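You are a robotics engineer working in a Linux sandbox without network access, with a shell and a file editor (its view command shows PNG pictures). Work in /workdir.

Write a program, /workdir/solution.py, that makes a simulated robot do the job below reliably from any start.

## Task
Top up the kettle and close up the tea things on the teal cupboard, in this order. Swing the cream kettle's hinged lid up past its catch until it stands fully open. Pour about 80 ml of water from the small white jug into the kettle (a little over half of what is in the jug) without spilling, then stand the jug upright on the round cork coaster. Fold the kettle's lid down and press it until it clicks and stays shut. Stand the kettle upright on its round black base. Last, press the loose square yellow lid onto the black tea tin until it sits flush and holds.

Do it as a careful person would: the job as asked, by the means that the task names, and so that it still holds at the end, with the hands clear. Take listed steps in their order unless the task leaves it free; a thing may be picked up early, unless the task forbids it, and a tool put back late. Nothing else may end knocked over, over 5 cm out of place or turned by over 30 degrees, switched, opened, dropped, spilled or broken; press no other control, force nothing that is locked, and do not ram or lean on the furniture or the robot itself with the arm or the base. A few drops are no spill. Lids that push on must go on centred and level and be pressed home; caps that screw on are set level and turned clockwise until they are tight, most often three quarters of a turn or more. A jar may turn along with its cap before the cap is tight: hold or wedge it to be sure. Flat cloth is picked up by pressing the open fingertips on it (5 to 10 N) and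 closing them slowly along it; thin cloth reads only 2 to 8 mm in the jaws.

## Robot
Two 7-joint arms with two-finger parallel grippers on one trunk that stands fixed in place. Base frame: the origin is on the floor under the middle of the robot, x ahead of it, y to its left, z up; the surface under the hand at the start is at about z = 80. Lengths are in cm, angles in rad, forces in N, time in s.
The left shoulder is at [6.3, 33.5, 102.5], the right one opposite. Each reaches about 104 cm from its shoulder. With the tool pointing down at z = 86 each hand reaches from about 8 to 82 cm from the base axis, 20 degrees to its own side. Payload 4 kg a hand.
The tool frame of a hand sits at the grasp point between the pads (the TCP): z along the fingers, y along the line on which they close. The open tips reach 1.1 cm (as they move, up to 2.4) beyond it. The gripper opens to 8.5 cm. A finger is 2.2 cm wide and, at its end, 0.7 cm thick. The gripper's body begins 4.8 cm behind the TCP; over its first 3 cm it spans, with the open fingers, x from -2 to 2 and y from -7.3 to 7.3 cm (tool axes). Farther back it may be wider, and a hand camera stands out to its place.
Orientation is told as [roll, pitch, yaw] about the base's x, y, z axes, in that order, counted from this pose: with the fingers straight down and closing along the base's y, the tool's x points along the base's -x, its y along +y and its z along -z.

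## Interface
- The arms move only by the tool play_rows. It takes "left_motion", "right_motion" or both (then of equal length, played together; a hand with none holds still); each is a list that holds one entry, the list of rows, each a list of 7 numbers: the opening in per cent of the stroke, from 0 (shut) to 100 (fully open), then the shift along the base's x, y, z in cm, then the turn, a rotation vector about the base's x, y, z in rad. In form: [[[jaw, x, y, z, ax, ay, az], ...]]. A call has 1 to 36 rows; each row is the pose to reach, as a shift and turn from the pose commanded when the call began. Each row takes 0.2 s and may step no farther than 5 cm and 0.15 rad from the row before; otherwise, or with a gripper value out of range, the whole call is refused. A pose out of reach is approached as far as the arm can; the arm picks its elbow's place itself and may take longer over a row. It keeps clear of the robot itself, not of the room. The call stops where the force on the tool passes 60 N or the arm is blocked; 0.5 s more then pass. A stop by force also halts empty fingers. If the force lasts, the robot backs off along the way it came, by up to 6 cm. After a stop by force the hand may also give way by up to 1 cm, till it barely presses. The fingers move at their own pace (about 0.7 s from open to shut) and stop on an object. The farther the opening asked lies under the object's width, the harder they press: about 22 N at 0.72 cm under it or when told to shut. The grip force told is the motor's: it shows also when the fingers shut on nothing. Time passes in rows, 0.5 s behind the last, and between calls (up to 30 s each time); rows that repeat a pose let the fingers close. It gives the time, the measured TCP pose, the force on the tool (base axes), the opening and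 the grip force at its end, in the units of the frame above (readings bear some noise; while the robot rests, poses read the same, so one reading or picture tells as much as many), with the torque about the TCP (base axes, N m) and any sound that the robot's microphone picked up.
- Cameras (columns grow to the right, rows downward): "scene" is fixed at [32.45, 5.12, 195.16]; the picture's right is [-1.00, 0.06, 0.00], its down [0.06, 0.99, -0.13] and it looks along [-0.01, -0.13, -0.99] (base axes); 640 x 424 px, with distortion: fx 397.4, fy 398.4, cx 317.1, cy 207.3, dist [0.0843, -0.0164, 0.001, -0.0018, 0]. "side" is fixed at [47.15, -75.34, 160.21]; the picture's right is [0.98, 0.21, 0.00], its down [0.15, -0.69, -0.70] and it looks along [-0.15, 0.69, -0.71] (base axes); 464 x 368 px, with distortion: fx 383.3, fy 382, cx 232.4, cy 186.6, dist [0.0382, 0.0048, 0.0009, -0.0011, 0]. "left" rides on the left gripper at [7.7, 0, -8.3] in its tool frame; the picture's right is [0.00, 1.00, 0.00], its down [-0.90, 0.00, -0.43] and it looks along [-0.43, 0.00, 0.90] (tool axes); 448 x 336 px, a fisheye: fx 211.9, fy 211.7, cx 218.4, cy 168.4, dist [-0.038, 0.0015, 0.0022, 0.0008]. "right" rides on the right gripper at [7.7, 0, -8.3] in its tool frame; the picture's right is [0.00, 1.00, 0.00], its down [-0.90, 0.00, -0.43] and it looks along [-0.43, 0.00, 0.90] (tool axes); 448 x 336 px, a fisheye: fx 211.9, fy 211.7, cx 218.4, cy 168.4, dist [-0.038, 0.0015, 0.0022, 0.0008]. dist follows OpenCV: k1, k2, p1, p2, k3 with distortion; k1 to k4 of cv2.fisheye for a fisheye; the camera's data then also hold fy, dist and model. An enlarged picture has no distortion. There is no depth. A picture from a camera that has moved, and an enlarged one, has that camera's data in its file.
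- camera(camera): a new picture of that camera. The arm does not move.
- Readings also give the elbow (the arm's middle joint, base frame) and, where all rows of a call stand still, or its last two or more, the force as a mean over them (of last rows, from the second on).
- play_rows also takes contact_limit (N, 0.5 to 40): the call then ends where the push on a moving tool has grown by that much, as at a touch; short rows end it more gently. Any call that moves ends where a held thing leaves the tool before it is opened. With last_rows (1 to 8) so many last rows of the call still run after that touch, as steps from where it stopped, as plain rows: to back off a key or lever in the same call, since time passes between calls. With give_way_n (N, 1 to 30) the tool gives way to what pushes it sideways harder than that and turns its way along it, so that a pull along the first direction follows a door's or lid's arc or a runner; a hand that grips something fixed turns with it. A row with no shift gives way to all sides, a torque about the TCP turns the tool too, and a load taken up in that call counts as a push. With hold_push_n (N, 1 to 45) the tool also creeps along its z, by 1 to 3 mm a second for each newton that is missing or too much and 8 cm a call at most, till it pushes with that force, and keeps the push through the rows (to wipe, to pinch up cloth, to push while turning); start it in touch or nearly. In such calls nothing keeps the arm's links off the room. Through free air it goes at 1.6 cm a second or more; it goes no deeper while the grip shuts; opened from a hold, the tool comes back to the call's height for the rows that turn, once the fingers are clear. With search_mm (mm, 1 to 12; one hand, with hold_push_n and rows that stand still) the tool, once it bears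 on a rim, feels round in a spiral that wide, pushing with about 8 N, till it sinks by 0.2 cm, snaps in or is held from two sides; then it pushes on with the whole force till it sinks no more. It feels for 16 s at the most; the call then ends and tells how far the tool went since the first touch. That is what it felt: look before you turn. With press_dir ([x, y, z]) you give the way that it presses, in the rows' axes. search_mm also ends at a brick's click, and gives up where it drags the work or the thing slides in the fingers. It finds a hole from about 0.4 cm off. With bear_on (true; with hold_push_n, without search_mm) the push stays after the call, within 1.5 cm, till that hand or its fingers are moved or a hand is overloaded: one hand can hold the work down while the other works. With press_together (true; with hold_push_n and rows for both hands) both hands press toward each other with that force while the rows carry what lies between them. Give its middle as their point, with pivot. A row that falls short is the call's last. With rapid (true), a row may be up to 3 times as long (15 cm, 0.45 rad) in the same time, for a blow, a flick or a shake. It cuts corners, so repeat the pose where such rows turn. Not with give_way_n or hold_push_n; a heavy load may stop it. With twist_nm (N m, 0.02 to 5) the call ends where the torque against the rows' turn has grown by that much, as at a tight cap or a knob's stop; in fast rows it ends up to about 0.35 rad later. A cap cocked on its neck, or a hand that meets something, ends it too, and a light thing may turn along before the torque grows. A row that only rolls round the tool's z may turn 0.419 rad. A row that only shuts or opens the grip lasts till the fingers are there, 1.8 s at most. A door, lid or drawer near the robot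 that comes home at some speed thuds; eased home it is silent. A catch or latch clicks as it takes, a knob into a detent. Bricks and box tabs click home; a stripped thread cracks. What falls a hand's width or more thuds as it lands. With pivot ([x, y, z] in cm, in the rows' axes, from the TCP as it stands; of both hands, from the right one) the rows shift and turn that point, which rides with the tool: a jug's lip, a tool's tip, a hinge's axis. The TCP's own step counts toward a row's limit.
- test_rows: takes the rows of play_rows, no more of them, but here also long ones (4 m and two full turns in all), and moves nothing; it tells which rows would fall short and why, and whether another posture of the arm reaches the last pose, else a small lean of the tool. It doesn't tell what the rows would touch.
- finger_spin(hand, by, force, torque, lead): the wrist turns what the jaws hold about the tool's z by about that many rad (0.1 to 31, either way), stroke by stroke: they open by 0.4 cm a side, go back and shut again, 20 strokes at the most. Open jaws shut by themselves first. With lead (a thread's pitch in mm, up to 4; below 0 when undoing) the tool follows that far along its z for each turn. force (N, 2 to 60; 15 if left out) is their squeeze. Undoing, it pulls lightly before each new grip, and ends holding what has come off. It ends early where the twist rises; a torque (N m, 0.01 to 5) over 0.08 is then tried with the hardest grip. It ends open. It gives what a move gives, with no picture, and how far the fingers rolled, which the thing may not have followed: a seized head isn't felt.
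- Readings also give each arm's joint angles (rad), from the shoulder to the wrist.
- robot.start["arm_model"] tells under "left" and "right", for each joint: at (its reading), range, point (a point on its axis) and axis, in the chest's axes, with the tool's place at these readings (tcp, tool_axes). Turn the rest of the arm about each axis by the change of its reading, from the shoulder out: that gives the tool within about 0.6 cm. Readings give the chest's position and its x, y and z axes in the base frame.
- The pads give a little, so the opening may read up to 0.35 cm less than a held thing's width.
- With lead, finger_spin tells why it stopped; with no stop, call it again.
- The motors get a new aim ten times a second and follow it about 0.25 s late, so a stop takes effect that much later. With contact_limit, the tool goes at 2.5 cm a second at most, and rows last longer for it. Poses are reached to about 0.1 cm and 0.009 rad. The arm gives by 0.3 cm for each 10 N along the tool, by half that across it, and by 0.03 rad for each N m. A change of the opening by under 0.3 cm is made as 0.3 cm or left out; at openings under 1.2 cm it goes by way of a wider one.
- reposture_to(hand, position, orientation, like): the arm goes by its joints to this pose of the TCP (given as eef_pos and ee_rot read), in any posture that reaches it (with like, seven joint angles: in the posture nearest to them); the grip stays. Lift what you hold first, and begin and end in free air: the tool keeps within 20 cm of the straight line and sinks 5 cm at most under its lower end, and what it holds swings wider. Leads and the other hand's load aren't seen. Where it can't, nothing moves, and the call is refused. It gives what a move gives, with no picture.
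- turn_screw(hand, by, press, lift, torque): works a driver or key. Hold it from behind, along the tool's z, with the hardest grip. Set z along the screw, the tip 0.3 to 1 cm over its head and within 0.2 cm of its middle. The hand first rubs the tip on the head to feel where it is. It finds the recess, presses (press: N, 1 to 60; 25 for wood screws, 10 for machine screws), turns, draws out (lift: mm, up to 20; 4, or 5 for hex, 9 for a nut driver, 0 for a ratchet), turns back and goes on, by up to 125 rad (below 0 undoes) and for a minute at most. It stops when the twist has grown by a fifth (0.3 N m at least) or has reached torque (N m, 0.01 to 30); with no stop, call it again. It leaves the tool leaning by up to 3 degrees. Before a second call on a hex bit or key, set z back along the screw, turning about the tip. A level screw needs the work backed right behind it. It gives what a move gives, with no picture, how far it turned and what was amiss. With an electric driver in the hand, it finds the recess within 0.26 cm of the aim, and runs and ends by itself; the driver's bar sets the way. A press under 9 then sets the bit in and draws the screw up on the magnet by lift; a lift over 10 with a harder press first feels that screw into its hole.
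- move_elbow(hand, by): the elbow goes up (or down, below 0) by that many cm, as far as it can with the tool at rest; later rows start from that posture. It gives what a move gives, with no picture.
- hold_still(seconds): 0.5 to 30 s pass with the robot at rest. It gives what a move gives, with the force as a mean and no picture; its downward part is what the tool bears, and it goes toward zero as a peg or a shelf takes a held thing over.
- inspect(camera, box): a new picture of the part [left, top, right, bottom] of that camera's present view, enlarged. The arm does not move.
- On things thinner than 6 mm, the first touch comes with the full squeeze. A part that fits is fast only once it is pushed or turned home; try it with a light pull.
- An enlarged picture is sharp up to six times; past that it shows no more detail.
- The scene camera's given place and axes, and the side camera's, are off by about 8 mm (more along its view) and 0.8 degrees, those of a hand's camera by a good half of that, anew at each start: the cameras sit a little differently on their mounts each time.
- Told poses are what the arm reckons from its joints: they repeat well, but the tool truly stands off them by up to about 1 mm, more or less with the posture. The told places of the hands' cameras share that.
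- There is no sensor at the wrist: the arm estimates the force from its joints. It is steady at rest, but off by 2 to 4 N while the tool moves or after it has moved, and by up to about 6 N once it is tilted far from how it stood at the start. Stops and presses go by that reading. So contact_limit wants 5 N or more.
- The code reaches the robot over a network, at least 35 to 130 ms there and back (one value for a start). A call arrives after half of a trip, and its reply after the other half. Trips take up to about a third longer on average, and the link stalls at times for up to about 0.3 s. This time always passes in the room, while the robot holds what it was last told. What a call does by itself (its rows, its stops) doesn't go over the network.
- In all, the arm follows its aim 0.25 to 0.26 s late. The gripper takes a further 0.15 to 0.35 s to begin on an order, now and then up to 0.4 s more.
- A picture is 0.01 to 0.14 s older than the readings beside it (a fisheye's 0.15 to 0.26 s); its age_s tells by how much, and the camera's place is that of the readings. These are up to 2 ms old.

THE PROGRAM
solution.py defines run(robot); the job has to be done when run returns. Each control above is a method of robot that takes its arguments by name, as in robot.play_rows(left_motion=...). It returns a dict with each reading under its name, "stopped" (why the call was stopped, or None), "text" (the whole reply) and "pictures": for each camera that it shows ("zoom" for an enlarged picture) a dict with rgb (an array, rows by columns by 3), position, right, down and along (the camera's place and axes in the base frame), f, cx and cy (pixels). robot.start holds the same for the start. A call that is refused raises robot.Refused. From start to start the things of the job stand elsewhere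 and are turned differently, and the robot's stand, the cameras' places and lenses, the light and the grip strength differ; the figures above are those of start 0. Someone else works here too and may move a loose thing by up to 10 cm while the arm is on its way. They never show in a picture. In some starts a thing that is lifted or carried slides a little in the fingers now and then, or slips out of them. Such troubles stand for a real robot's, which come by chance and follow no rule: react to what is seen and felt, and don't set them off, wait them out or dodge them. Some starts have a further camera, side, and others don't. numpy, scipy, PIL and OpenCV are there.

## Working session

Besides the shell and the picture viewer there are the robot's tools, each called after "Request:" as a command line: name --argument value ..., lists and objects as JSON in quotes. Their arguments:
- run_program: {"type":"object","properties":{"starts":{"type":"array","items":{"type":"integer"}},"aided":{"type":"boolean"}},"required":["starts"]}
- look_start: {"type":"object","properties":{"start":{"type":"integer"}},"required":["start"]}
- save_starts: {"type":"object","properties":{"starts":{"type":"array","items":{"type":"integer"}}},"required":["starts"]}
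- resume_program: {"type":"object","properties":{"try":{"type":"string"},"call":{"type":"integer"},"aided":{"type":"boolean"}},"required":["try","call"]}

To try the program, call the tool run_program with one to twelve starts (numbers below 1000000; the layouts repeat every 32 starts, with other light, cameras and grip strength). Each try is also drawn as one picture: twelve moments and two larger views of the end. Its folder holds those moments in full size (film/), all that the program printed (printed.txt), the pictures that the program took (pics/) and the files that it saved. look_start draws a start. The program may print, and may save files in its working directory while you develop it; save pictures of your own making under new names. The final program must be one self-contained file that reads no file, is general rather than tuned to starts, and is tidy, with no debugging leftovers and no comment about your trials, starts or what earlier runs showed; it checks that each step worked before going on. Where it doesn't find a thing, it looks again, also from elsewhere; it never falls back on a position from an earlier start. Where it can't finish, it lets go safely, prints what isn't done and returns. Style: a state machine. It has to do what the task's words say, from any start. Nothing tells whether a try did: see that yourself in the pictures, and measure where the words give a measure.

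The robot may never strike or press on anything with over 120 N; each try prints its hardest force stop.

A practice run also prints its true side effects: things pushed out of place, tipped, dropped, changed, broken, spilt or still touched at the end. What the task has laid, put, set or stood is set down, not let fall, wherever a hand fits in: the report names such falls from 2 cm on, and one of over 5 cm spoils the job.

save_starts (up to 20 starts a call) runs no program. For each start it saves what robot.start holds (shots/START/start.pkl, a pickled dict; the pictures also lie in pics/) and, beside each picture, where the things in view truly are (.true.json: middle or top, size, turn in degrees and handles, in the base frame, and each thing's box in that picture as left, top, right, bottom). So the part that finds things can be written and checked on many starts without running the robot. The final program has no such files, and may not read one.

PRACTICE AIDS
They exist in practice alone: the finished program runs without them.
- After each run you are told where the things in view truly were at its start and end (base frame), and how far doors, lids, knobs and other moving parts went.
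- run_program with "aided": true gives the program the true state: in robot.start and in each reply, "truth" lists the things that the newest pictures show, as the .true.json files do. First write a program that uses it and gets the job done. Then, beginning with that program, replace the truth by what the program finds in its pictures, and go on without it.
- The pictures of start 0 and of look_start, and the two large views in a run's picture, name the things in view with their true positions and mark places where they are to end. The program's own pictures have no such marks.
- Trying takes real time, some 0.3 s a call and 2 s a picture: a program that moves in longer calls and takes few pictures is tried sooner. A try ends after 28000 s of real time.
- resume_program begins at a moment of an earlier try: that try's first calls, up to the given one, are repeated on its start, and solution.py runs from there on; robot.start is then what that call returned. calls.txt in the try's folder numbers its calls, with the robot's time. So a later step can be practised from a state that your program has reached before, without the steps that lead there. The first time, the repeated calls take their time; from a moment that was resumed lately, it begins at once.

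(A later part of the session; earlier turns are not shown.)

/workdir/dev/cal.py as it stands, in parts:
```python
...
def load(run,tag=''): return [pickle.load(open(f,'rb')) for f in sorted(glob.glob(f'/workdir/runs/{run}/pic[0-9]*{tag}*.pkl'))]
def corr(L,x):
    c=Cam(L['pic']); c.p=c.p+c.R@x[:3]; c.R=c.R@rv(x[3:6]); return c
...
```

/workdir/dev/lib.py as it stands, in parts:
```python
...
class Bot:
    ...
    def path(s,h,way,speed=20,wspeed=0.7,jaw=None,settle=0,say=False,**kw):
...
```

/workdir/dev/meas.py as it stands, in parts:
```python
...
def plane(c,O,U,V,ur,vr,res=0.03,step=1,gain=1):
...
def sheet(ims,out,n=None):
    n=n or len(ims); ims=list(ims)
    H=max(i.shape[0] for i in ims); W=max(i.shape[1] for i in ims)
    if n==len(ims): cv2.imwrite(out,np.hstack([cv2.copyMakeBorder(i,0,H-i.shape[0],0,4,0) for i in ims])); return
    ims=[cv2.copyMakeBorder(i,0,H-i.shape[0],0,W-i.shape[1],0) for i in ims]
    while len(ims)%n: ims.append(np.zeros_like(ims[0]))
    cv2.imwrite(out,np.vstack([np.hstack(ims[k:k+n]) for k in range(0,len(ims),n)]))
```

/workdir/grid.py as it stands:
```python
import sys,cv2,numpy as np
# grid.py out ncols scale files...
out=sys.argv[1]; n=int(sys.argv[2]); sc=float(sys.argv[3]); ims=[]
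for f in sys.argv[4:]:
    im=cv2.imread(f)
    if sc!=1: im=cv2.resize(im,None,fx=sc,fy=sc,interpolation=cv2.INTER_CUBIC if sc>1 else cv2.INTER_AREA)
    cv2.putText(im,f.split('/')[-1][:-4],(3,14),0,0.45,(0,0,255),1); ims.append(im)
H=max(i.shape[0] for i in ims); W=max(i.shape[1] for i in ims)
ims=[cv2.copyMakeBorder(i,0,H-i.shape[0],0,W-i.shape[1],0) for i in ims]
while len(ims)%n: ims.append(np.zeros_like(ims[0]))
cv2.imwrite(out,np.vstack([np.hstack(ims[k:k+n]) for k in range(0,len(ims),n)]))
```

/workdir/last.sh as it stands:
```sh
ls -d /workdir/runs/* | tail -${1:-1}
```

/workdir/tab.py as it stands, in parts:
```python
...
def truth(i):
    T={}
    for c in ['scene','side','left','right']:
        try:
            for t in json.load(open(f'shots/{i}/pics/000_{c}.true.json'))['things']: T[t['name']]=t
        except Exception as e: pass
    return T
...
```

Request:
run_program --starts '[0]' --aided true

```text
start 0: the program ran to its end; ended at 94 s after 53 calls; force stops 0; side effects: none; picture: runs/008_start0/film.png
truly, at the start (base frame, cm): kettle lid middle [37.8, -13.0, 99.9], turned to -0.0 degrees (shut 0.0, open 82.0); milk jug middle [55.1, 3.4, 85.0], turned -177.0 degrees; kettle middle [35.0, -12.8, 89.8], turned 177.0 degrees; coaster middle [36.9, 12.5, 80.3], turned 20.0 degrees; electric kettle base top [56.1, -36.7, 81.7], turned -62.0 degrees; tea tin middle [62.0, 19.3, 85.6], turned 75.0 degrees; lid middle [46.0, 27.0, 80.9], turned 0.0 degrees; kettle switch middle [33.1, -3.0, 82.2], turned to -0.0 degrees (shut 0.0, open 14.0)
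truly, at the end (base frame, cm): kettle lid middle [37.8, -12.2, 99.9], turned to -0.0 degrees (shut 0.0, open 82.0); milk jug middle [55.1, 3.4, 85.0], turned -177.0 degrees; kettle middle [35.0, -12.2, 89.8], turned 180.0 degrees; coaster middle [36.9, 12.5, 80.3], turned 20.0 degrees; electric kettle base top [56.1, -36.7, 81.7], turned -62.0 degrees; tea tin middle [62.0, 19.3, 85.6], turned 75.0 degrees; kettle switch middle [32.6, -2.5, 82.2], turned to 0.0 degrees (shut 0.0, open 14.0); teaspoon middle [35.0, 37.0, 80.7], turned 10.0 degrees; kettle base middle [56.1, -36.7, 81.1], turned -152.0 degrees; lid middle [46.0, 27.0, 80.9], turned 0.0 degrees; dial middle [57.0, 38.0, 84.8], turned to 0.0 degrees (shut 0.0, open 355.0)
truly, parts that move: kettle lid turns from 0 (shut) to 82 (open) degrees: -0 at the start, -0 to -0 on the way, -0 at the end; kettle switch turns from 0 (shut) to 14 (open) degrees: -0 at the start, -0 to -0 on the way, 0 at the end; dial turns from 0 (shut) to 355 (open) degrees: 0 at the start, 0 to 0 on the way, 0 at the end
tle [38.8, -12.4, 93.0] 21 [79.8, 106.1]
back right t 62.0 p [29.24, -12.4, 95.64] r [0.005, -0.001, -0.002] F [1.8, -0.9, -7.8] M [0.02, 0.0, -0.15] gap 2.07 gf 12.4 q [0.581, 0.122, -0.154, 2.046, 0.019, 0.97, 2.395]
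    kettle [35.0, -12.3, 89.9] 1 [80.0, 99.9]
off right t 64.9 p [29.23, -12.38, 103.65] r [0.0, -0.003, -0.002] F [0.0, 1.0, -0.4] M [-0.04, 0.08, -0.12] gap 5.08 gf 0.1 q [0.567, 0.031, -0.161, 1.861, 0.007, 1.246, 2.409]
    kettle [34.9, -12.3, 89.8] 0 [80.0, 99.6]
at right t 69.5 p [29.07, -12.29, 94.8] r [-0.001, -0.002, -0.002] F [0.0, 0.1, 0.2] M [-0.15, 0.14, 0.0] gap 5.08 gf 0.0 q [0.572, 0.138, -0.178, 2.061, 0.033, 0.944, 2.372]
    kettle [34.9, -12.3, 89.8] 0 [80.0, 99.6]
grip right t 71.6 p [29.05, -12.32, 94.82] r [-0.001, -0.002, -0.002] F [0.4, -0.7, 0.3] M [-0.24, 0.33, 0.17] gap 2.28 gf 11.8 q [0.572, 0.138, -0.178, 2.061, 0.033, 0.944, 2.372]
    kettle [34.9, -12.3, 89.8] 0 [80.0, 99.6]
tilted right t 74.2 p [29.06, -12.31, 94.83] r [-0.001, -0.003, -0.002] F [0.4, -0.2, 0.3] M [-0.26, 0.17, 0.0] gap 2.28 gf 12.3 q [0.572, 0.136, -0.178, 2.063, 0.033, 0.944, 2.372]
    kettle [34.9, -12.3, 89.8] 0 [80.0, 99.6]
1 right t 75.2 p [29.16, -12.25, 95.46] r [-0.001, -0.002, -0.002] F [-0.1, 0.4, -8.4] M [-0.15, -0.02, -0.13] gap 2.23 gf 12.1 q [0.569, 0.131, -0.178, 2.044, 0.03, 0.969, 2.377]
    kettle [34.7, -12.2, 90.1] 2 [80.0, 100.2]
5 right t 78.7 p [29.06, -12.29, 99.46] r [0.0, 0.007, 0.0] F [-1.6, 0.2, -10.1] M [-0.14, 0.17, -0.2] gap 2.23 gf 15.4 q [0.557, 0.079, -0.18, 1.957, 0.01, 1.114, 2.402]
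    kettle [32.2, -12.2, 92.6] 18 [79.8, 105.3]
5 right t 85.1 p [29.05, -12.28, 99.77] r [0.009, 0.002, 0.004] F [0.0, 0.9, -8.2] M [-0.23, 0.11, 0.02] gap 2.23 gf 12.7 q [0.541, 0.068, -0.192, 1.957, 0.007, 1.115, 2.409]
    kettle [31.9, -12.4, 92.9] 21 [79.7, 106.0]
0 right t 87.4 p [29.16, -12.23, 95.45] r [0.007, -0.004, -0.002] F [-2.3, -4.5, 11.6] M [0.04, -0.03, -0.1] gap 2.07 gf 13.1 q [0.545, 0.129, -0.199, 2.049, 0.026, 0.96, 2.382]
    kettle [35.0, -12.2, 89.8] 0 [80.0, 99.6]
back right t 90.2 p [29.16, -12.2, 95.44] r [0.005, -0.003, -0.004] F [-1.7, -2.4, 9.4] M [-0.04, 0.02, -0.11] gap 2.07 gf 13.0 q [0.546, 0.129, -0.199, 2.049, 0.03, 0.96, 2.377]
    kettle [35.0, -12.2, 89.8] 0 [80.0, 99.6]
off right t 93.5 p [29.12, -12.27, 102.82] r [0.0, 0.0, 0.0] F [-1.4, 1.1, 0.1] M [-0.15, -0.26, -0.12] gap 5.08 gf 0.0 q [0.529, 0.042, -0.204, 1.88, 0.009, 1.22, 2.403]
    kettle [35.0, -12.2, 89.8] 0 [80.0, 99.6]
```

```bash
cd /workdir; r=$(sh last.sh); cat $r/printed.txt | sed 's/ q \[.*//' | paste -sd' ' | sed 's/\(\[[0-9.]*, [0-9.]*\]\) /\1\n/g' | cut -c1-350; python3 grid.py v/a.png 3 1 $(ls $r/pics/*.png | grep -v "000_\|side")
```

```text
at right t 7.1 p [29.5, -12.51, 98.67] r [-0.014, -0.25, 0.004] F [-0.6, 1.4, -1.2] M [-0.31, -0.13, -0.07] gap 5.13 gf 0.0     kettle [35.0, -12.8, 89.8] 0 [80.0, 99.6]
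grip right t 9.2 p [29.51, -12.56, 98.7] r [-0.014, -0.25, 0.0] F [0.7, -3.1, 0.2] M [-0.03, -0.14, -0.33] gap 2.37 gf 21.7     kettle [35.0, -12.5, 89.8] 0 [80.0, 99.6]
tilted right t 13.9 p [40.78, -13.1, 104.06] r [0.017, 0.276, 0.005] F [-4.4, 0.3, 1.1] M [-0.03, -0.02, -0.21] gap 2.37 gf 21.3     kettle [41.4, -12.8, 93.6] 28 [79.6, 107.6]
1 right t 14.8 p [40.87, -13.13, 104.52] r [0.014, 0.279, 0.002] F [-0.6, 1.9, -13.3] M [-0.35, 0.05, -0.24] gap 2.37 gf 21.8     kettle [41.4, -12.9, 94.0] 28 [80.1, 108.0]
5 right t 18.3 p [40.95, -13.11, 108.91] r [0.013, 0.274, 0.002] F [0.9, 1.0, -14.1] M [-0.18, 0.15, -0.14] gap 2.37 gf 22.0     kettle [41.4, -12.9, 98.4] 28 [84.5, 112.4]
5 right t 24.8 p [40.89, -13.12, 108.97] r [0.013, 0.274, 0.002] F [0.9, 0.1, -14.1] M [-0.17, 0.23, -0.18] gap 2.37 gf 21.5     kettle [41.3, -13.0, 98.4] 29 [84.5, 112.4]
0 right t 27.1 p [40.89, -13.12, 104.19] r [0.012, 0.27, 0.002] F [-0.6, 1.6, -8.5] M [-0.23, 0.14, -0.11] gap 2.37 gf 22.0     kettle [41.3, -12.9, 93.7] 29 [79.7, 107.6]
back right t 31.9 p [29.51, -12.55, 98.8] r [-0.01, -0.242, 0.002] F [1.3, -1.6, -7.4] M [0.06, 0.24, -0.17] gap 2.37 gf 21.6     kettle [35.0, -12.4, 89.8] 0 [80.0, 99.6]
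off right t 34.8 p [27.46, -12.49, 106.41] r [-0.01, -0.251, 0.002] F [0.1, 0.4, -0.8] M [-0.14, 0.04, -0.06] gap 5.13 gf 0.0     kettle [35.0, -12.4, 89.8] 0 [80.0, 99.6]
at right t 39.5 p [29.19, -12.45, 95.55] r [0.002, 0.0, 0.0] F [0.7, 3.3, 0.4] M [-0.47, 0.08, -0.17] gap 5.13 gf 0.1     kettle [35.0, -12.4, 89.8] 0 [80.0, 99.6]
grip right t 42.4 p [29.17, -12.42, 95.44] r [0.002, 0.0, -0.004] F [-1.0, -0.1, -1.0] M [-0.14, -0.21, -0.39] gap 2.07 gf 12.8     kettle [35.0, -12.4, 89.8] 0 [80.0, 99.6]
tilted right t 45.0 p [35.4, -12.41, 100.09] r [0.002, 0.351, 0.005] F [-2.1, 1.0, -3.9] M [-0.26, 0.0, -0.22] gap 2.07 gf 13.1     kettle [38.9, -12.4, 92.8] 20 [79.8, 105.8]
1 right t 46.0 p [35.43, -12.41, 100.77] r [0.002, 0.364, 0.003] F [1.5, 0.9, -11.9] M [-0.3, 0.51, -0.17] gap 2.12 gf 13.7     kettle [38.3, -12.4, 93.2] 24 [79.8, 106.7]
5 right t 49.7 p [35.48, -12.44, 105.13] r [-0.001, 0.35, 0.002] F [1.7, -0.2, -14.1] M [-0.05, 0.74, -0.11] gap 2.12 gf 13.8     kettle [38.3, -12.5, 97.6] 24 [84.2, 111.1]
5 right t 56.9 p [35.49, -12.36, 105.05] r [0.0, 0.349, 0.002] F [0.3, 1.2, -13.6] M [-0.21, 0.53, -0.29] gap 2.12 gf 14.4     kettle [38.3, -12.4, 97.5] 25 [84.1, 111.0]
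0 right t 59.3 p [35.54, -12.39, 100.29] r [0.002, 0.335, 0.004] F [-0.6, 1.8, -6.2] M [-0.31, 0.2, 0.06] gap 2.12 gf 12.9     kettle [38.8, -12.4, 93.0] 21 [79.8, 106.1]
back right t 62.0 p [29.24, -12.4, 95.64] r [0.005, -0.001, -0.002] F [1.8, -0.9, -7.8] M [0.02, 0.0, -0.15] gap 2.07 gf 12.4     kettle [35.0, -12.3, 89.9] 1 [80.0, 99.9]
off right t 64.9 p [29.23, -12.38, 103.65] r [0.0, -0.003, -0.002] F [0.0, 1.0, -0.4] M [-0.04, 0.08, -0.12] gap 5.08 gf 0.1     kettle [34.9, -12.3, 89.8] 0 [80.0, 99.6]
at right t 69.5 p [29.07, -12.29, 94.8] r [-0.001, -0.002, -0.002] F [0.0, 0.1, 0.2] M [-0.15, 0.14, 0.0] gap 5.08 gf 0.0     kettle [34.9, -12.3, 89.8] 0 [80.0, 99.6]
grip right t 71.6 p [29.05, -12.32, 94.82] r [-0.001, -0.002, -0.002] F [0.4, -0.7, 0.3] M [-0.24, 0.33, 0.17] gap 2.28 gf 11.8     kettle [34.9, -12.3, 89.8] 0 [80.0, 99.6]
tilted right t 74.2 p [29.06, -12.31, 94.83] r [-0.001, -0.003, -0.002] F [0.4, -0.2, 0.3] M [-0.26, 0.17, 0.0] gap 2.28 gf 12.3     kettle [34.9, -12.3, 89.8] 0 [80.0, 99.6]
1 right t 75.2 p [29.16, -12.25, 95.46] r [-0.001, -0.002, -0.002] F [-0.1, 0.4, -8.4] M [-0.15, -0.02, -0.13] gap 2.23 gf 12.1     kettle [34.7, -12.2, 90.1] 2 [80.0, 100.2]
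5 right t 78.7 p [29.06, -12.29, 99.46] r [0.0, 0.007, 0.0] F [-1.6, 0.2, -10.1] M [-0.14, 0.17, -0.2] gap 2.23 gf 15.4     kettle [32.2, -12.2, 92.6] 18 [79.8, 105.3]
5 right t 85.1 p [29.05, -12.28, 99.77] r [0.009, 0.002, 0.004] F [0.0, 0.9, -8.2] M [-0.23, 0.11, 0.02] gap 2.23 gf 12.7     kettle [31.9, -12.4, 92.9] 21 [79.7, 106.0]
0 right t 87.4 p [29.16, -12.23, 95.45] r [0.007, -0.004, -0.002] F [-2.3, -4.5, 11.6] M [0.04, -0.03, -0.1] gap 2.07 gf 13.1     kettle [35.0, -12.2, 89.8] 0 [80.0, 99.6]
back right t 90.2 p [29.16, -12.2, 95.44] r [0.005, -0.003, -0.004] F [-1.7, -2.4, 9.4] M [-0.04, 0.02, -0.11] gap 2.07 gf 13.0     kettle [35.0, -12.2, 89.8] 0 [80.0, 99.6]
off right t 93.5 p [29.12, -12.27, 102.82] r [0.0, 0.0, 0.0] F [-1.4, 1.1, 0.1] M [-0.15, -0.26, -0.12] gap 5.08 gf 0.0     kettle [35.0, -12.2, 89.8] 0 [80.0, 99.6]
```

View /workdir/v/a.png

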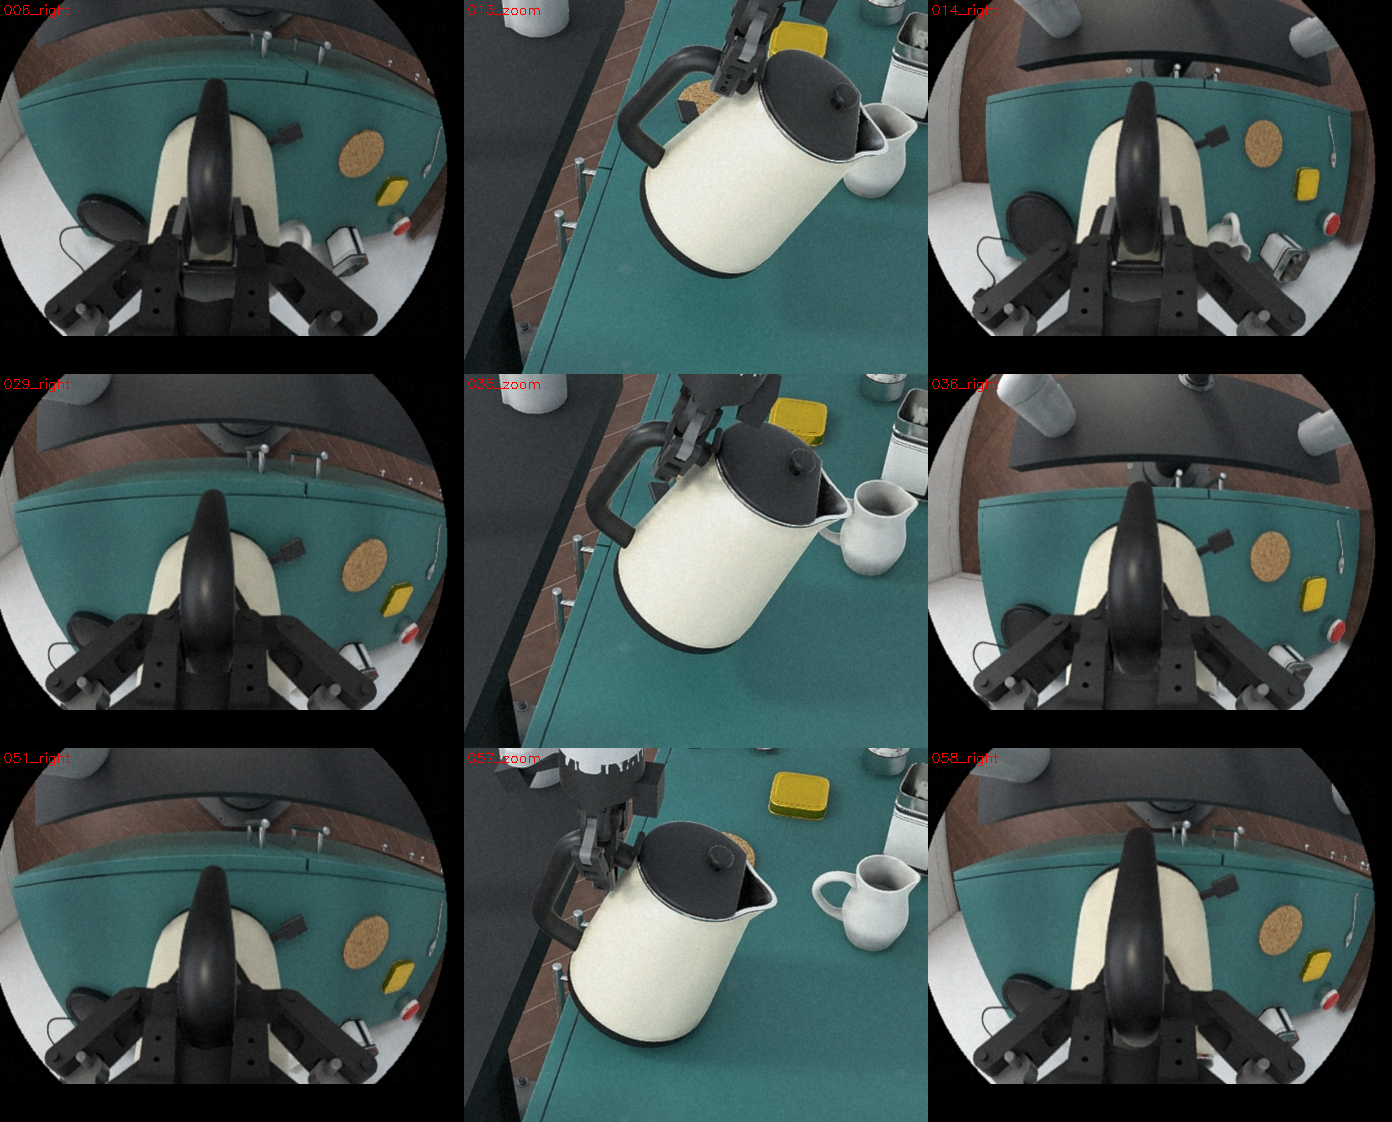

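```bash
cd /workdir; cat > t.py <<'E'
import sys; sys.path.insert(0,'/workdir/dev')
from fit import *
s=pickle.load(open('shots/25/start.pkl','rb'))
xl=np.load('runs/004_start25/xp.npy'); xr=np.load('runs/005_start25/xp.npy')
ims=[plane(corr({'pic':s['pictures'][h]},x),A(0,0,80),A(0,-1,0),A(1,0,0),(-70,70),(10,80),.1,step=5) for h,x in(('left',xl),('right',xr))]
sheet(ims,'v/a.png',1)
ims=[]
for i in (3,8,10,18):
    s=pickle.load(open(f'shots/{i}/start.pkl','rb')); import tab; B=A(*tab.truth(i)['electric kettle base']['top'])
    for c in ('scene','right'): ims.append(plane(Cam(s['pictures'][c]),B,A(0,-1,0),A(1,0,0),(-16,16),(-14,18),.075,step=100,gain=2))
sheet(ims,'v/b.png',4)
E
python3 t.py
```

```text
(no output)
```

View /workdir/v/a.png

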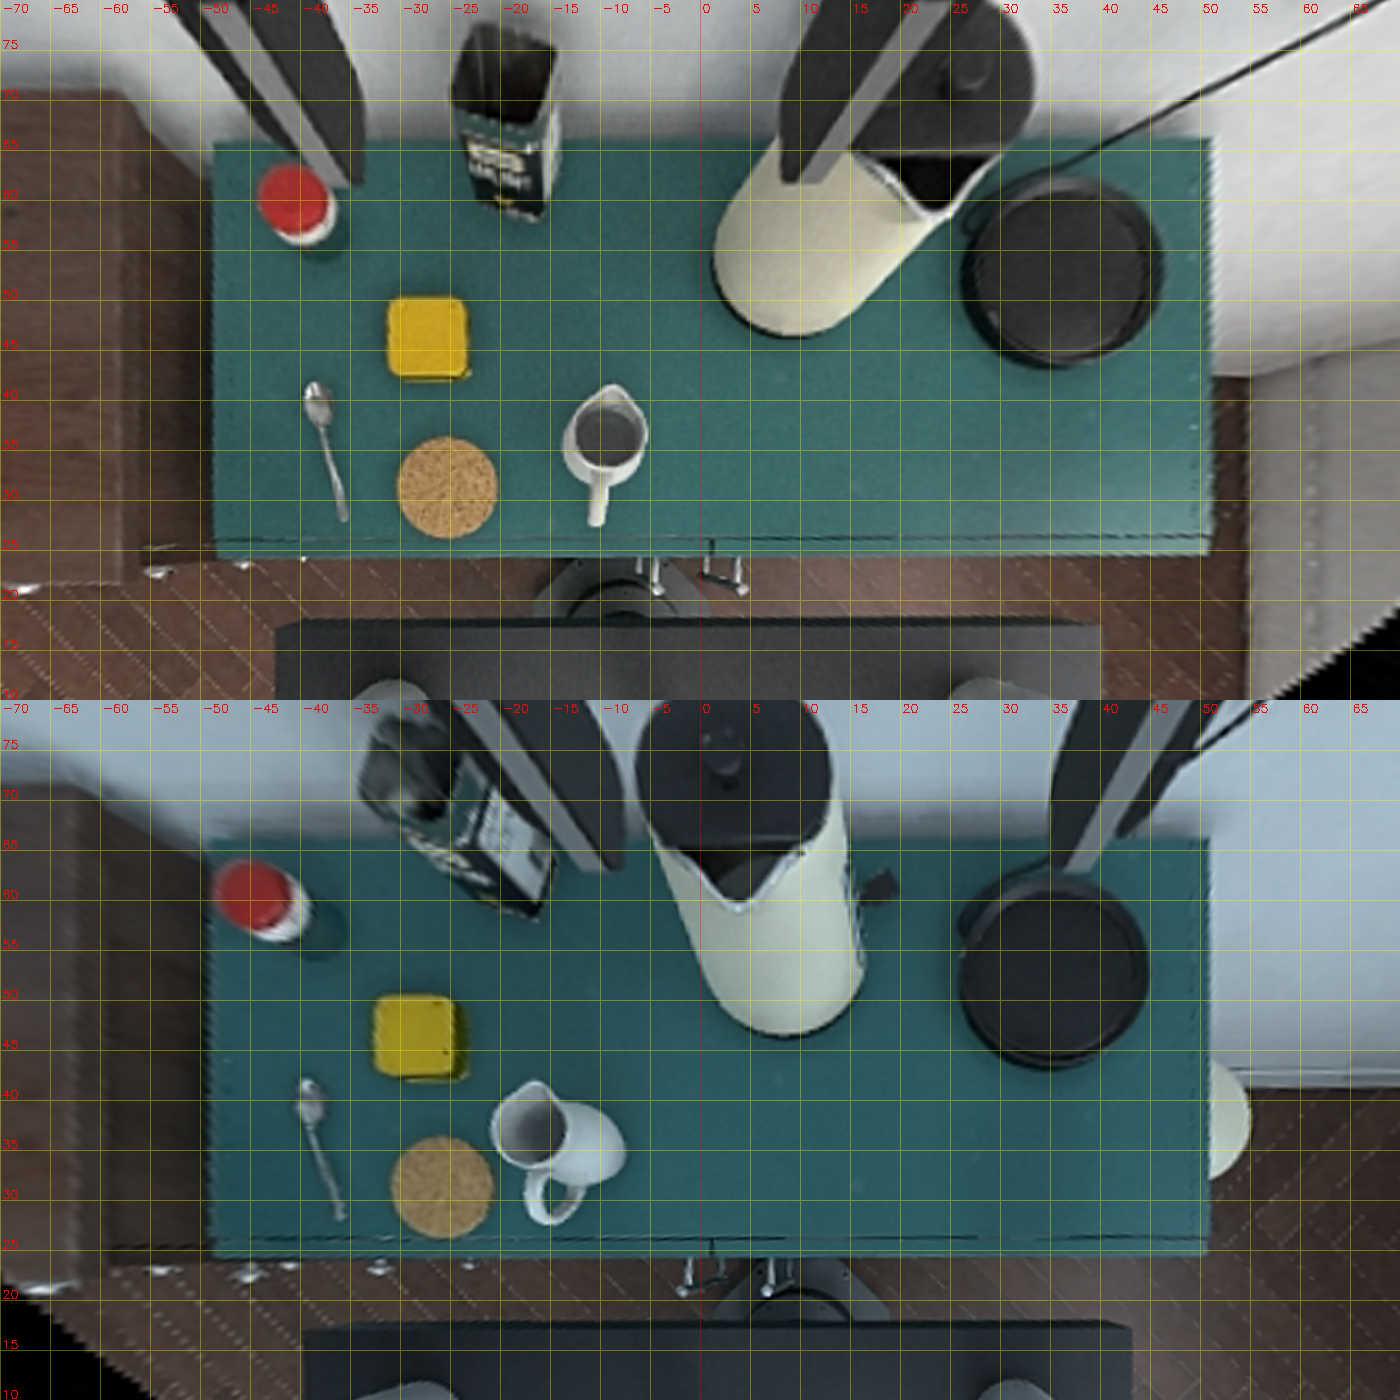

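View /workdir/v/b.png

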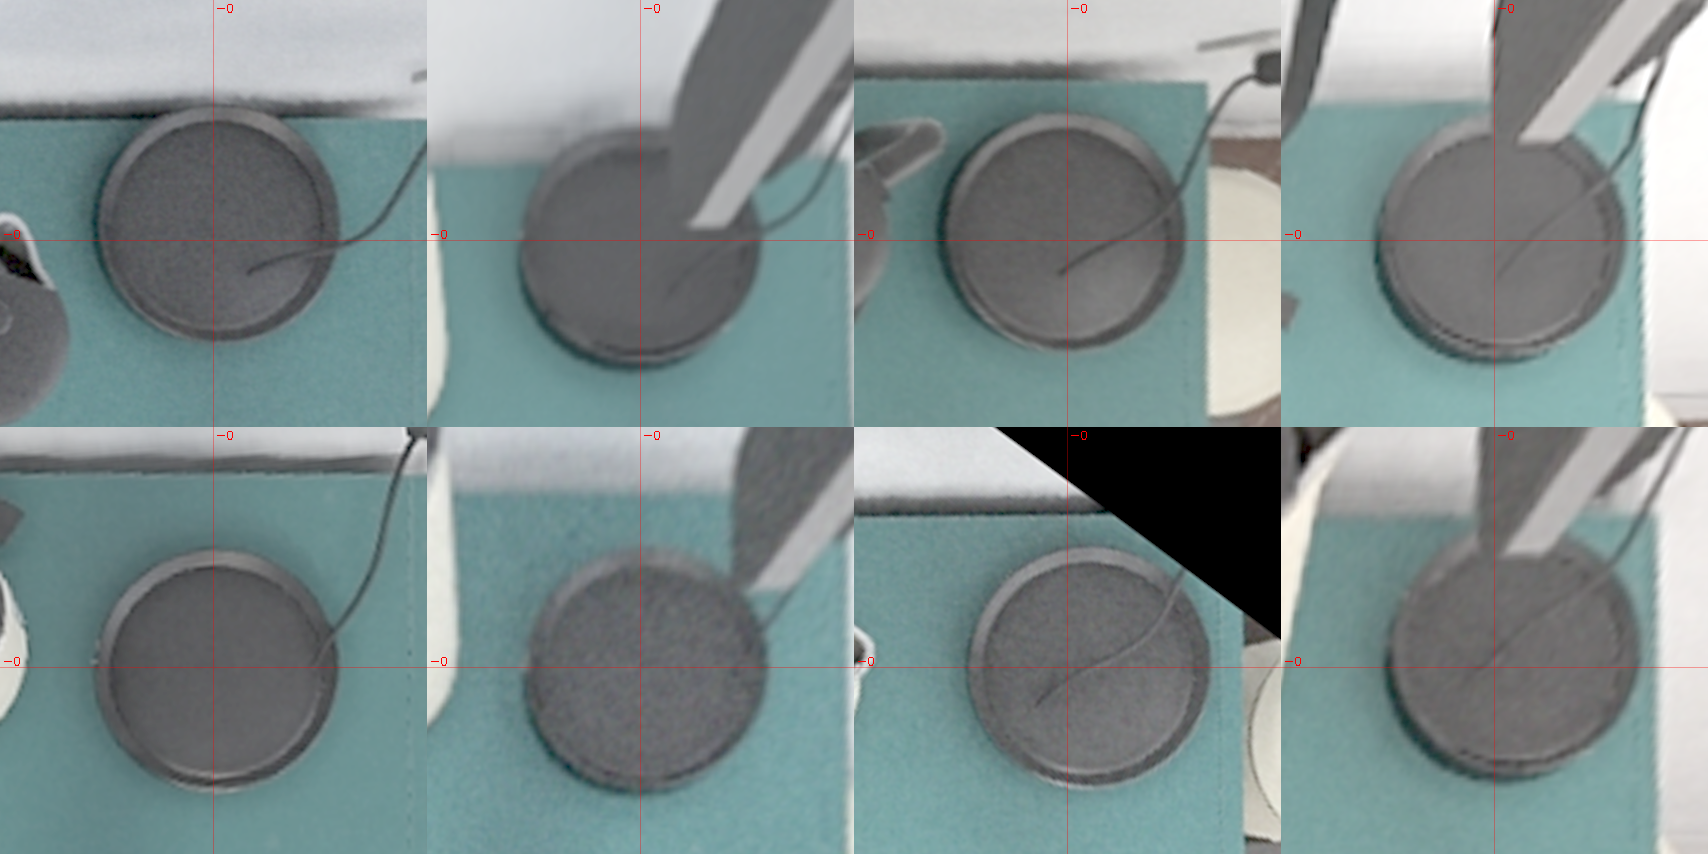

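```bash
cd /workdir; ls; ls dev runs; cat dev/lib.py; cat solution.py
```

```text
dev
grid.py
last.sh
mont.py
pics
runs
shots
solution.py
start0
t.py
tab.py
v
dev:
__pycache__
cal.py
fit.py
lib.py
meas.py

runs:
003_start0
004_start25
005_start25
006_start5
007_start5
008_start0
import numpy as np, time, pickle, cv2, os
from scipy.spatial.transform import Rotation as Rot
np.set_printoptions(precision=3,suppress=True,linewidth=200)
R0=np.diag([-1.,1.,-1.])
def rv(v): return Rot.from_rotvec(np.asarray(v,float)).as_matrix()
def logr(R): return Rot.from_matrix(R).as_rotvec()
def Rz(a): return rv([0,0,a])
def Ry(a): return rv([0,a,0])
def Rx(a): return rv([a,0,0])
def A(*a): return np.array(a,float)
def unit(v): return np.asarray(v,float)/np.linalg.norm(v)
D=np.deg2rad
CAM_P=A(7.7,0,-8.3)
class Cam:
    def __init__(s,p):
        s.p=np.array(p['position'],float); s.R=np.array([p['right'],p['down'],p['along']],float).T
        u,_,vt=np.linalg.svd(s.R); s.R=u@vt
        s.f=np.array([p['f'],p.get('fy',p['f'])]); s.c=np.array([p['cx'],p['cy']]); s.dist=p.get('dist'); s.model=p.get('model'); s.rgb=p.get('rgb')
    def proj(s,X):
        q=(np.asarray(X,float)-s.p)@s.R
        if s.model=='fisheye':
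            r=np.hypot(q[...,0],q[...,1])+1e-12; t=np.arctan2(r,q[...,2]); k=s.dist; t2=t*t
            n=q[...,:2]*(t*(1+t2*(k[0]+t2*(k[1]+t2*(k[2]+t2*k[3]))))/r)[...,None]
        else:
            n=q[...,:2]/q[...,2:]
            if s.dist is not None:
                k=s.dist; x,y=n[...,0],n[...,1]; r2=x*x+y*y; g=1+r2*(k[0]+r2*(k[1]+r2*k[4]))
                n=np.stack([x*g+2*k[2]*x*y+k[3]*(r2+2*x*x),y*g+k[2]*(r2+2*y*y)+2*k[3]*x*y],-1)
        return n*s.f+s.c
    def ray(s,uv):
        n=(np.asarray(uv,float)-s.c)/s.f
        if s.model=='fisheye':
            d=np.linalg.norm(n,axis=-1)+1e-12; t=d.copy(); k=s.dist
            for _ in range(10):
                t2=t*t; t=d/(1+t2*(k[0]+t2*(k[1]+t2*(k[2]+t2*k[3]))))
            q=np.concatenate([n*(np.sin(t)/d)[...,None],np.cos(t)[...,None]],-1)
        else:
            if s.dist is not None:
                n=cv2.undistortPoints(n.reshape(-1,1,2),np.eye(3),np.array(s.dist)).reshape(n.shape)
            q=np.concatenate([n,np.ones(n.shape[:-1]+(1,))],-1); q/=np.linalg.norm(q,axis=-1,keepdims=True)
        return q@s.R.T
    def hit(s,uv,z):
        d=s.ray(uv); return s.p+d*((z-s.p[2])/d[...,2])[...,None]
class Bot:
    def __init__(s,robot):
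        s.r=robot; s.last=dict(robot.start); s.truth={}; s.take(robot.start); s.n=0
        s.cmd={h:s.pose(h) for h in('left','right')}; s.jaw={h:min(100,s.last[h+'_finger_gap']/0.085) for h in s.cmd}
        s.lens={}; s.log=[]
        for h in s.cmd:
            if h in robot.start.get('pictures',{}): s.lens[h]=robot.start['pictures'][h]
    def take(s,r):
        s.last.update(r)
        for t in r.get('truth') or []: s.truth[t['name']]=t
        return r
    def pose(s,h): return np.array(s.last[h+'_eef_pos']),Rot.from_euler('xyz',s.last[h+'_ee_rot']).as_matrix()@R0
    def path(s,h,way,speed=20,wspeed=0.7,jaw=None,settle=0,say=False,**kw):
        if jaw is not None: s.jaw[h]=jaw
        P=[]; p,R=s.cmd[h]
        for p1,R1 in way:
            p1=np.array(p1,float); w=logr(R1@R.T)
            n=max(1,int(np.ceil(max(np.linalg.norm(p1-p)/min(4.9,speed*.2),np.linalg.norm(w)/min(.147,wspeed*.2))-1e-6)))
            P+=[(p+(p1-p)*k/n,rv(w*k/n)@R) for k in range(1,n+1)]; p,R=p1,R1
        P+=[P[-1]]*settle
        while P:
            p0,Rr=s.cmd[h]; n=min(len(P),36)
            for k in range(n):
                if np.linalg.norm(logr(P[k][1]@Rr.T))>3.0: n=k; break
            rows=[[float(s.jaw[h]),*map(float,p-p0),*map(float,logr(R@Rr.T))] for p,R in P[:n]]
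            r=s.take(s.r.play_rows(**{h+'_motion':[rows]},**kw))
            s.cmd[h]=P[n-1]; P=P[n:]
            extra=[l for l in r['text'].split('\n') if not l.startswith(('left_','right_','chest','time_s')) and 'joints allow' not in l]
            if extra: print('   note:',extra)
            if r['stopped'] or np.linalg.norm(s.pose(h)[0]-s.cmd[h][0])>1.0 or 'hold_push_n' in kw or 'give_way_n' in kw:
                print('   stop',r['stopped'],'at',s.pose(h)[0],'aim',s.cmd[h][0]); s.cmd[h]=s.pose(h); break
        if say: s.say(h)
        return r
    def go(s,h,p=None,R=None,**kw):
        return s.path(h,[(s.cmd[h][0] if p is None else p,s.cmd[h][1] if R is None else R)],**kw)
    def by(s,h,d,**kw): return s.go(h,s.cmd[h][0]+np.array(d,float),**kw)
    def grip(s,h,jaw,**kw): return s.go(h,jaw=jaw,**kw)
    def repost(s,h,p,R,like=None):
        kw={} if like is None else {'like':[float(a) for a in like]}
        r=s.take(s.r.reposture_to(hand=h,position=[float(a) for a in p],orientation=[float(a) for a in Rot.from_matrix(R@R0).as_euler('xyz')],**kw)); s.cmd[h]=(np.array(p,float),R); return r
    def hold(s,t=0.5): return s.take(s.r.hold_still(seconds=t))
    def say(s,h,tag=''):
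        L=s.last; print(tag,h,'t',L['time_s'],'p',L[h+'_eef_pos'],'r',L[h+'_ee_rot'],'F',L[h+'_wrist_force'],'M',L[h+'_moment'],'gap',L[h+'_finger_gap'],'gf',L[h+'_gripper_force'],'q',L[h+'_joint angles'],flush=True)
    def keep(s,name,pic,tag):
        s.log.append(dict(cam=name,pic=pic,tag=tag,pose={h:s.pose(h) for h in s.cmd},gap={h:s.last[h+'_finger_gap'] for h in s.cmd},truth=dict(s.truth)))
        pickle.dump(s.log[-1],open(f'pic{len(s.log)-1:03d}_{tag}.pkl','wb'))
    def cam(s,name,tag=''):
        p=s.take(s.r.camera(camera=name))['pictures'][name]; s.keep(name,p,tag); s.lens[name]=p; return Cam(p)
    def insp(s,name,box,tag=''):
        p=s.take(s.r.inspect(camera=name,box=[int(round(b)) for b in box]))['pictures']['zoom']; s.keep(name,p,tag); return Cam(p)
    def now(s,name):
        if name not in s.lens: s.cam(name)
        c=Cam(s.lens[name])
        if name in s.cmd:
            p,R=s.pose(name); a=unit([-.43,0,.9]); c.p=p+R@CAM_P; c.R=R@np.array([[0,1,0],np.cross(a,[0,1,0]),a]).T
        return c
    def zoom(s,name,X,rad,tag=''):
        c=s.now(name); X=np.array(X,float); d=unit(X-c.p); u=unit(np.cross(d,c.R[:,1])); v=np.cross(d,u)
        a=np.linspace(0,2*np.pi,16)[:,None]; uv=c.proj(X+rad*(np.cos(a)*u+np.sin(a)*v)); H,W=c.rgb.shape[:2]
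        lo=np.clip(uv.min(0),0,[W-8,H-8]); hi=np.clip(uv.max(0),lo+8,[W,H])
        return s.insp(name,[*lo,*hi],tag)
def view(X,R,dist,off=0.0):
    """TCP position that puts X at dist in front of the hand camera, off rad from its axis away from the fingers"""
    t=0.445-off; a=A(-np.sin(t),0,np.cos(t)); return np.array(X,float)-R@(CAM_P+a*dist)
def down(yaw=0,lean=0,az=0):
    """tool turned by yaw, its wrist leaning by lean toward azimuth az"""
    return rv(lean*A(-np.sin(az),np.cos(az),0))@Rz(yaw)@R0
import sys; sys.path.insert(0,'/workdir/dev')
from lib import *
def run(robot):
    b=Bot(robot); T=b.truth; Z=A(0,0,1); h='right'
    b.go('left',A(30,35,120))
    def st(tag): b.say(h,tag); print('    kettle',T['kettle']['centre'],T['kettle']['tilt'],T['kettle']['foot_top_z'])
    for (u,z,lean,tilt) in [(8.3,18.7,0.25,30),(8.6,15.6,0.0,20),(8.6,14.8,0.0,0)]:
        y=D(T['kettle']['yaw']); U=A(np.cos(y),np.sin(y),0); V=np.cross(Z,U); K=A(*T['kettle']['centre'][:2],80)-2.8*U
        R=down(0,lean,y); a=R[:,2]; p=K+u*U+z*Z; F=K-7.3*U
        b.go(h,p-8*a,R,jaw=60); b.go(h,p,speed=8,contact_limit=12); p=b.cmd[h][0]; st('at'); b.grip(h,0,settle=4); st('grip'); b.cam(h)
        way=[(F+rv(-V*f)@(p-F),rv(-V*f)@R) for f in D(np.linspace(0,tilt,11))]
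        b.path(h,way[1:],speed=6); st('tilted')
        b.by(h,[0,0,1],speed=3); st('1'); b.by(h,[0,0,4],speed=3); b.hold(1); st('5'); b.zoom('side',K+12*Z,19); b.cam(h)
        b.by(h,[0,-8,0],speed=10);b.by(h,[0,8,0],speed=10); b.hold(3); st('5')
        b.by(h,[0,0,-5],speed=3); st('0'); b.path(h,way[::-1],speed=6); st('back'); b.grip(h,60,settle=3); b.go(h,p-8*a); st('off')
```

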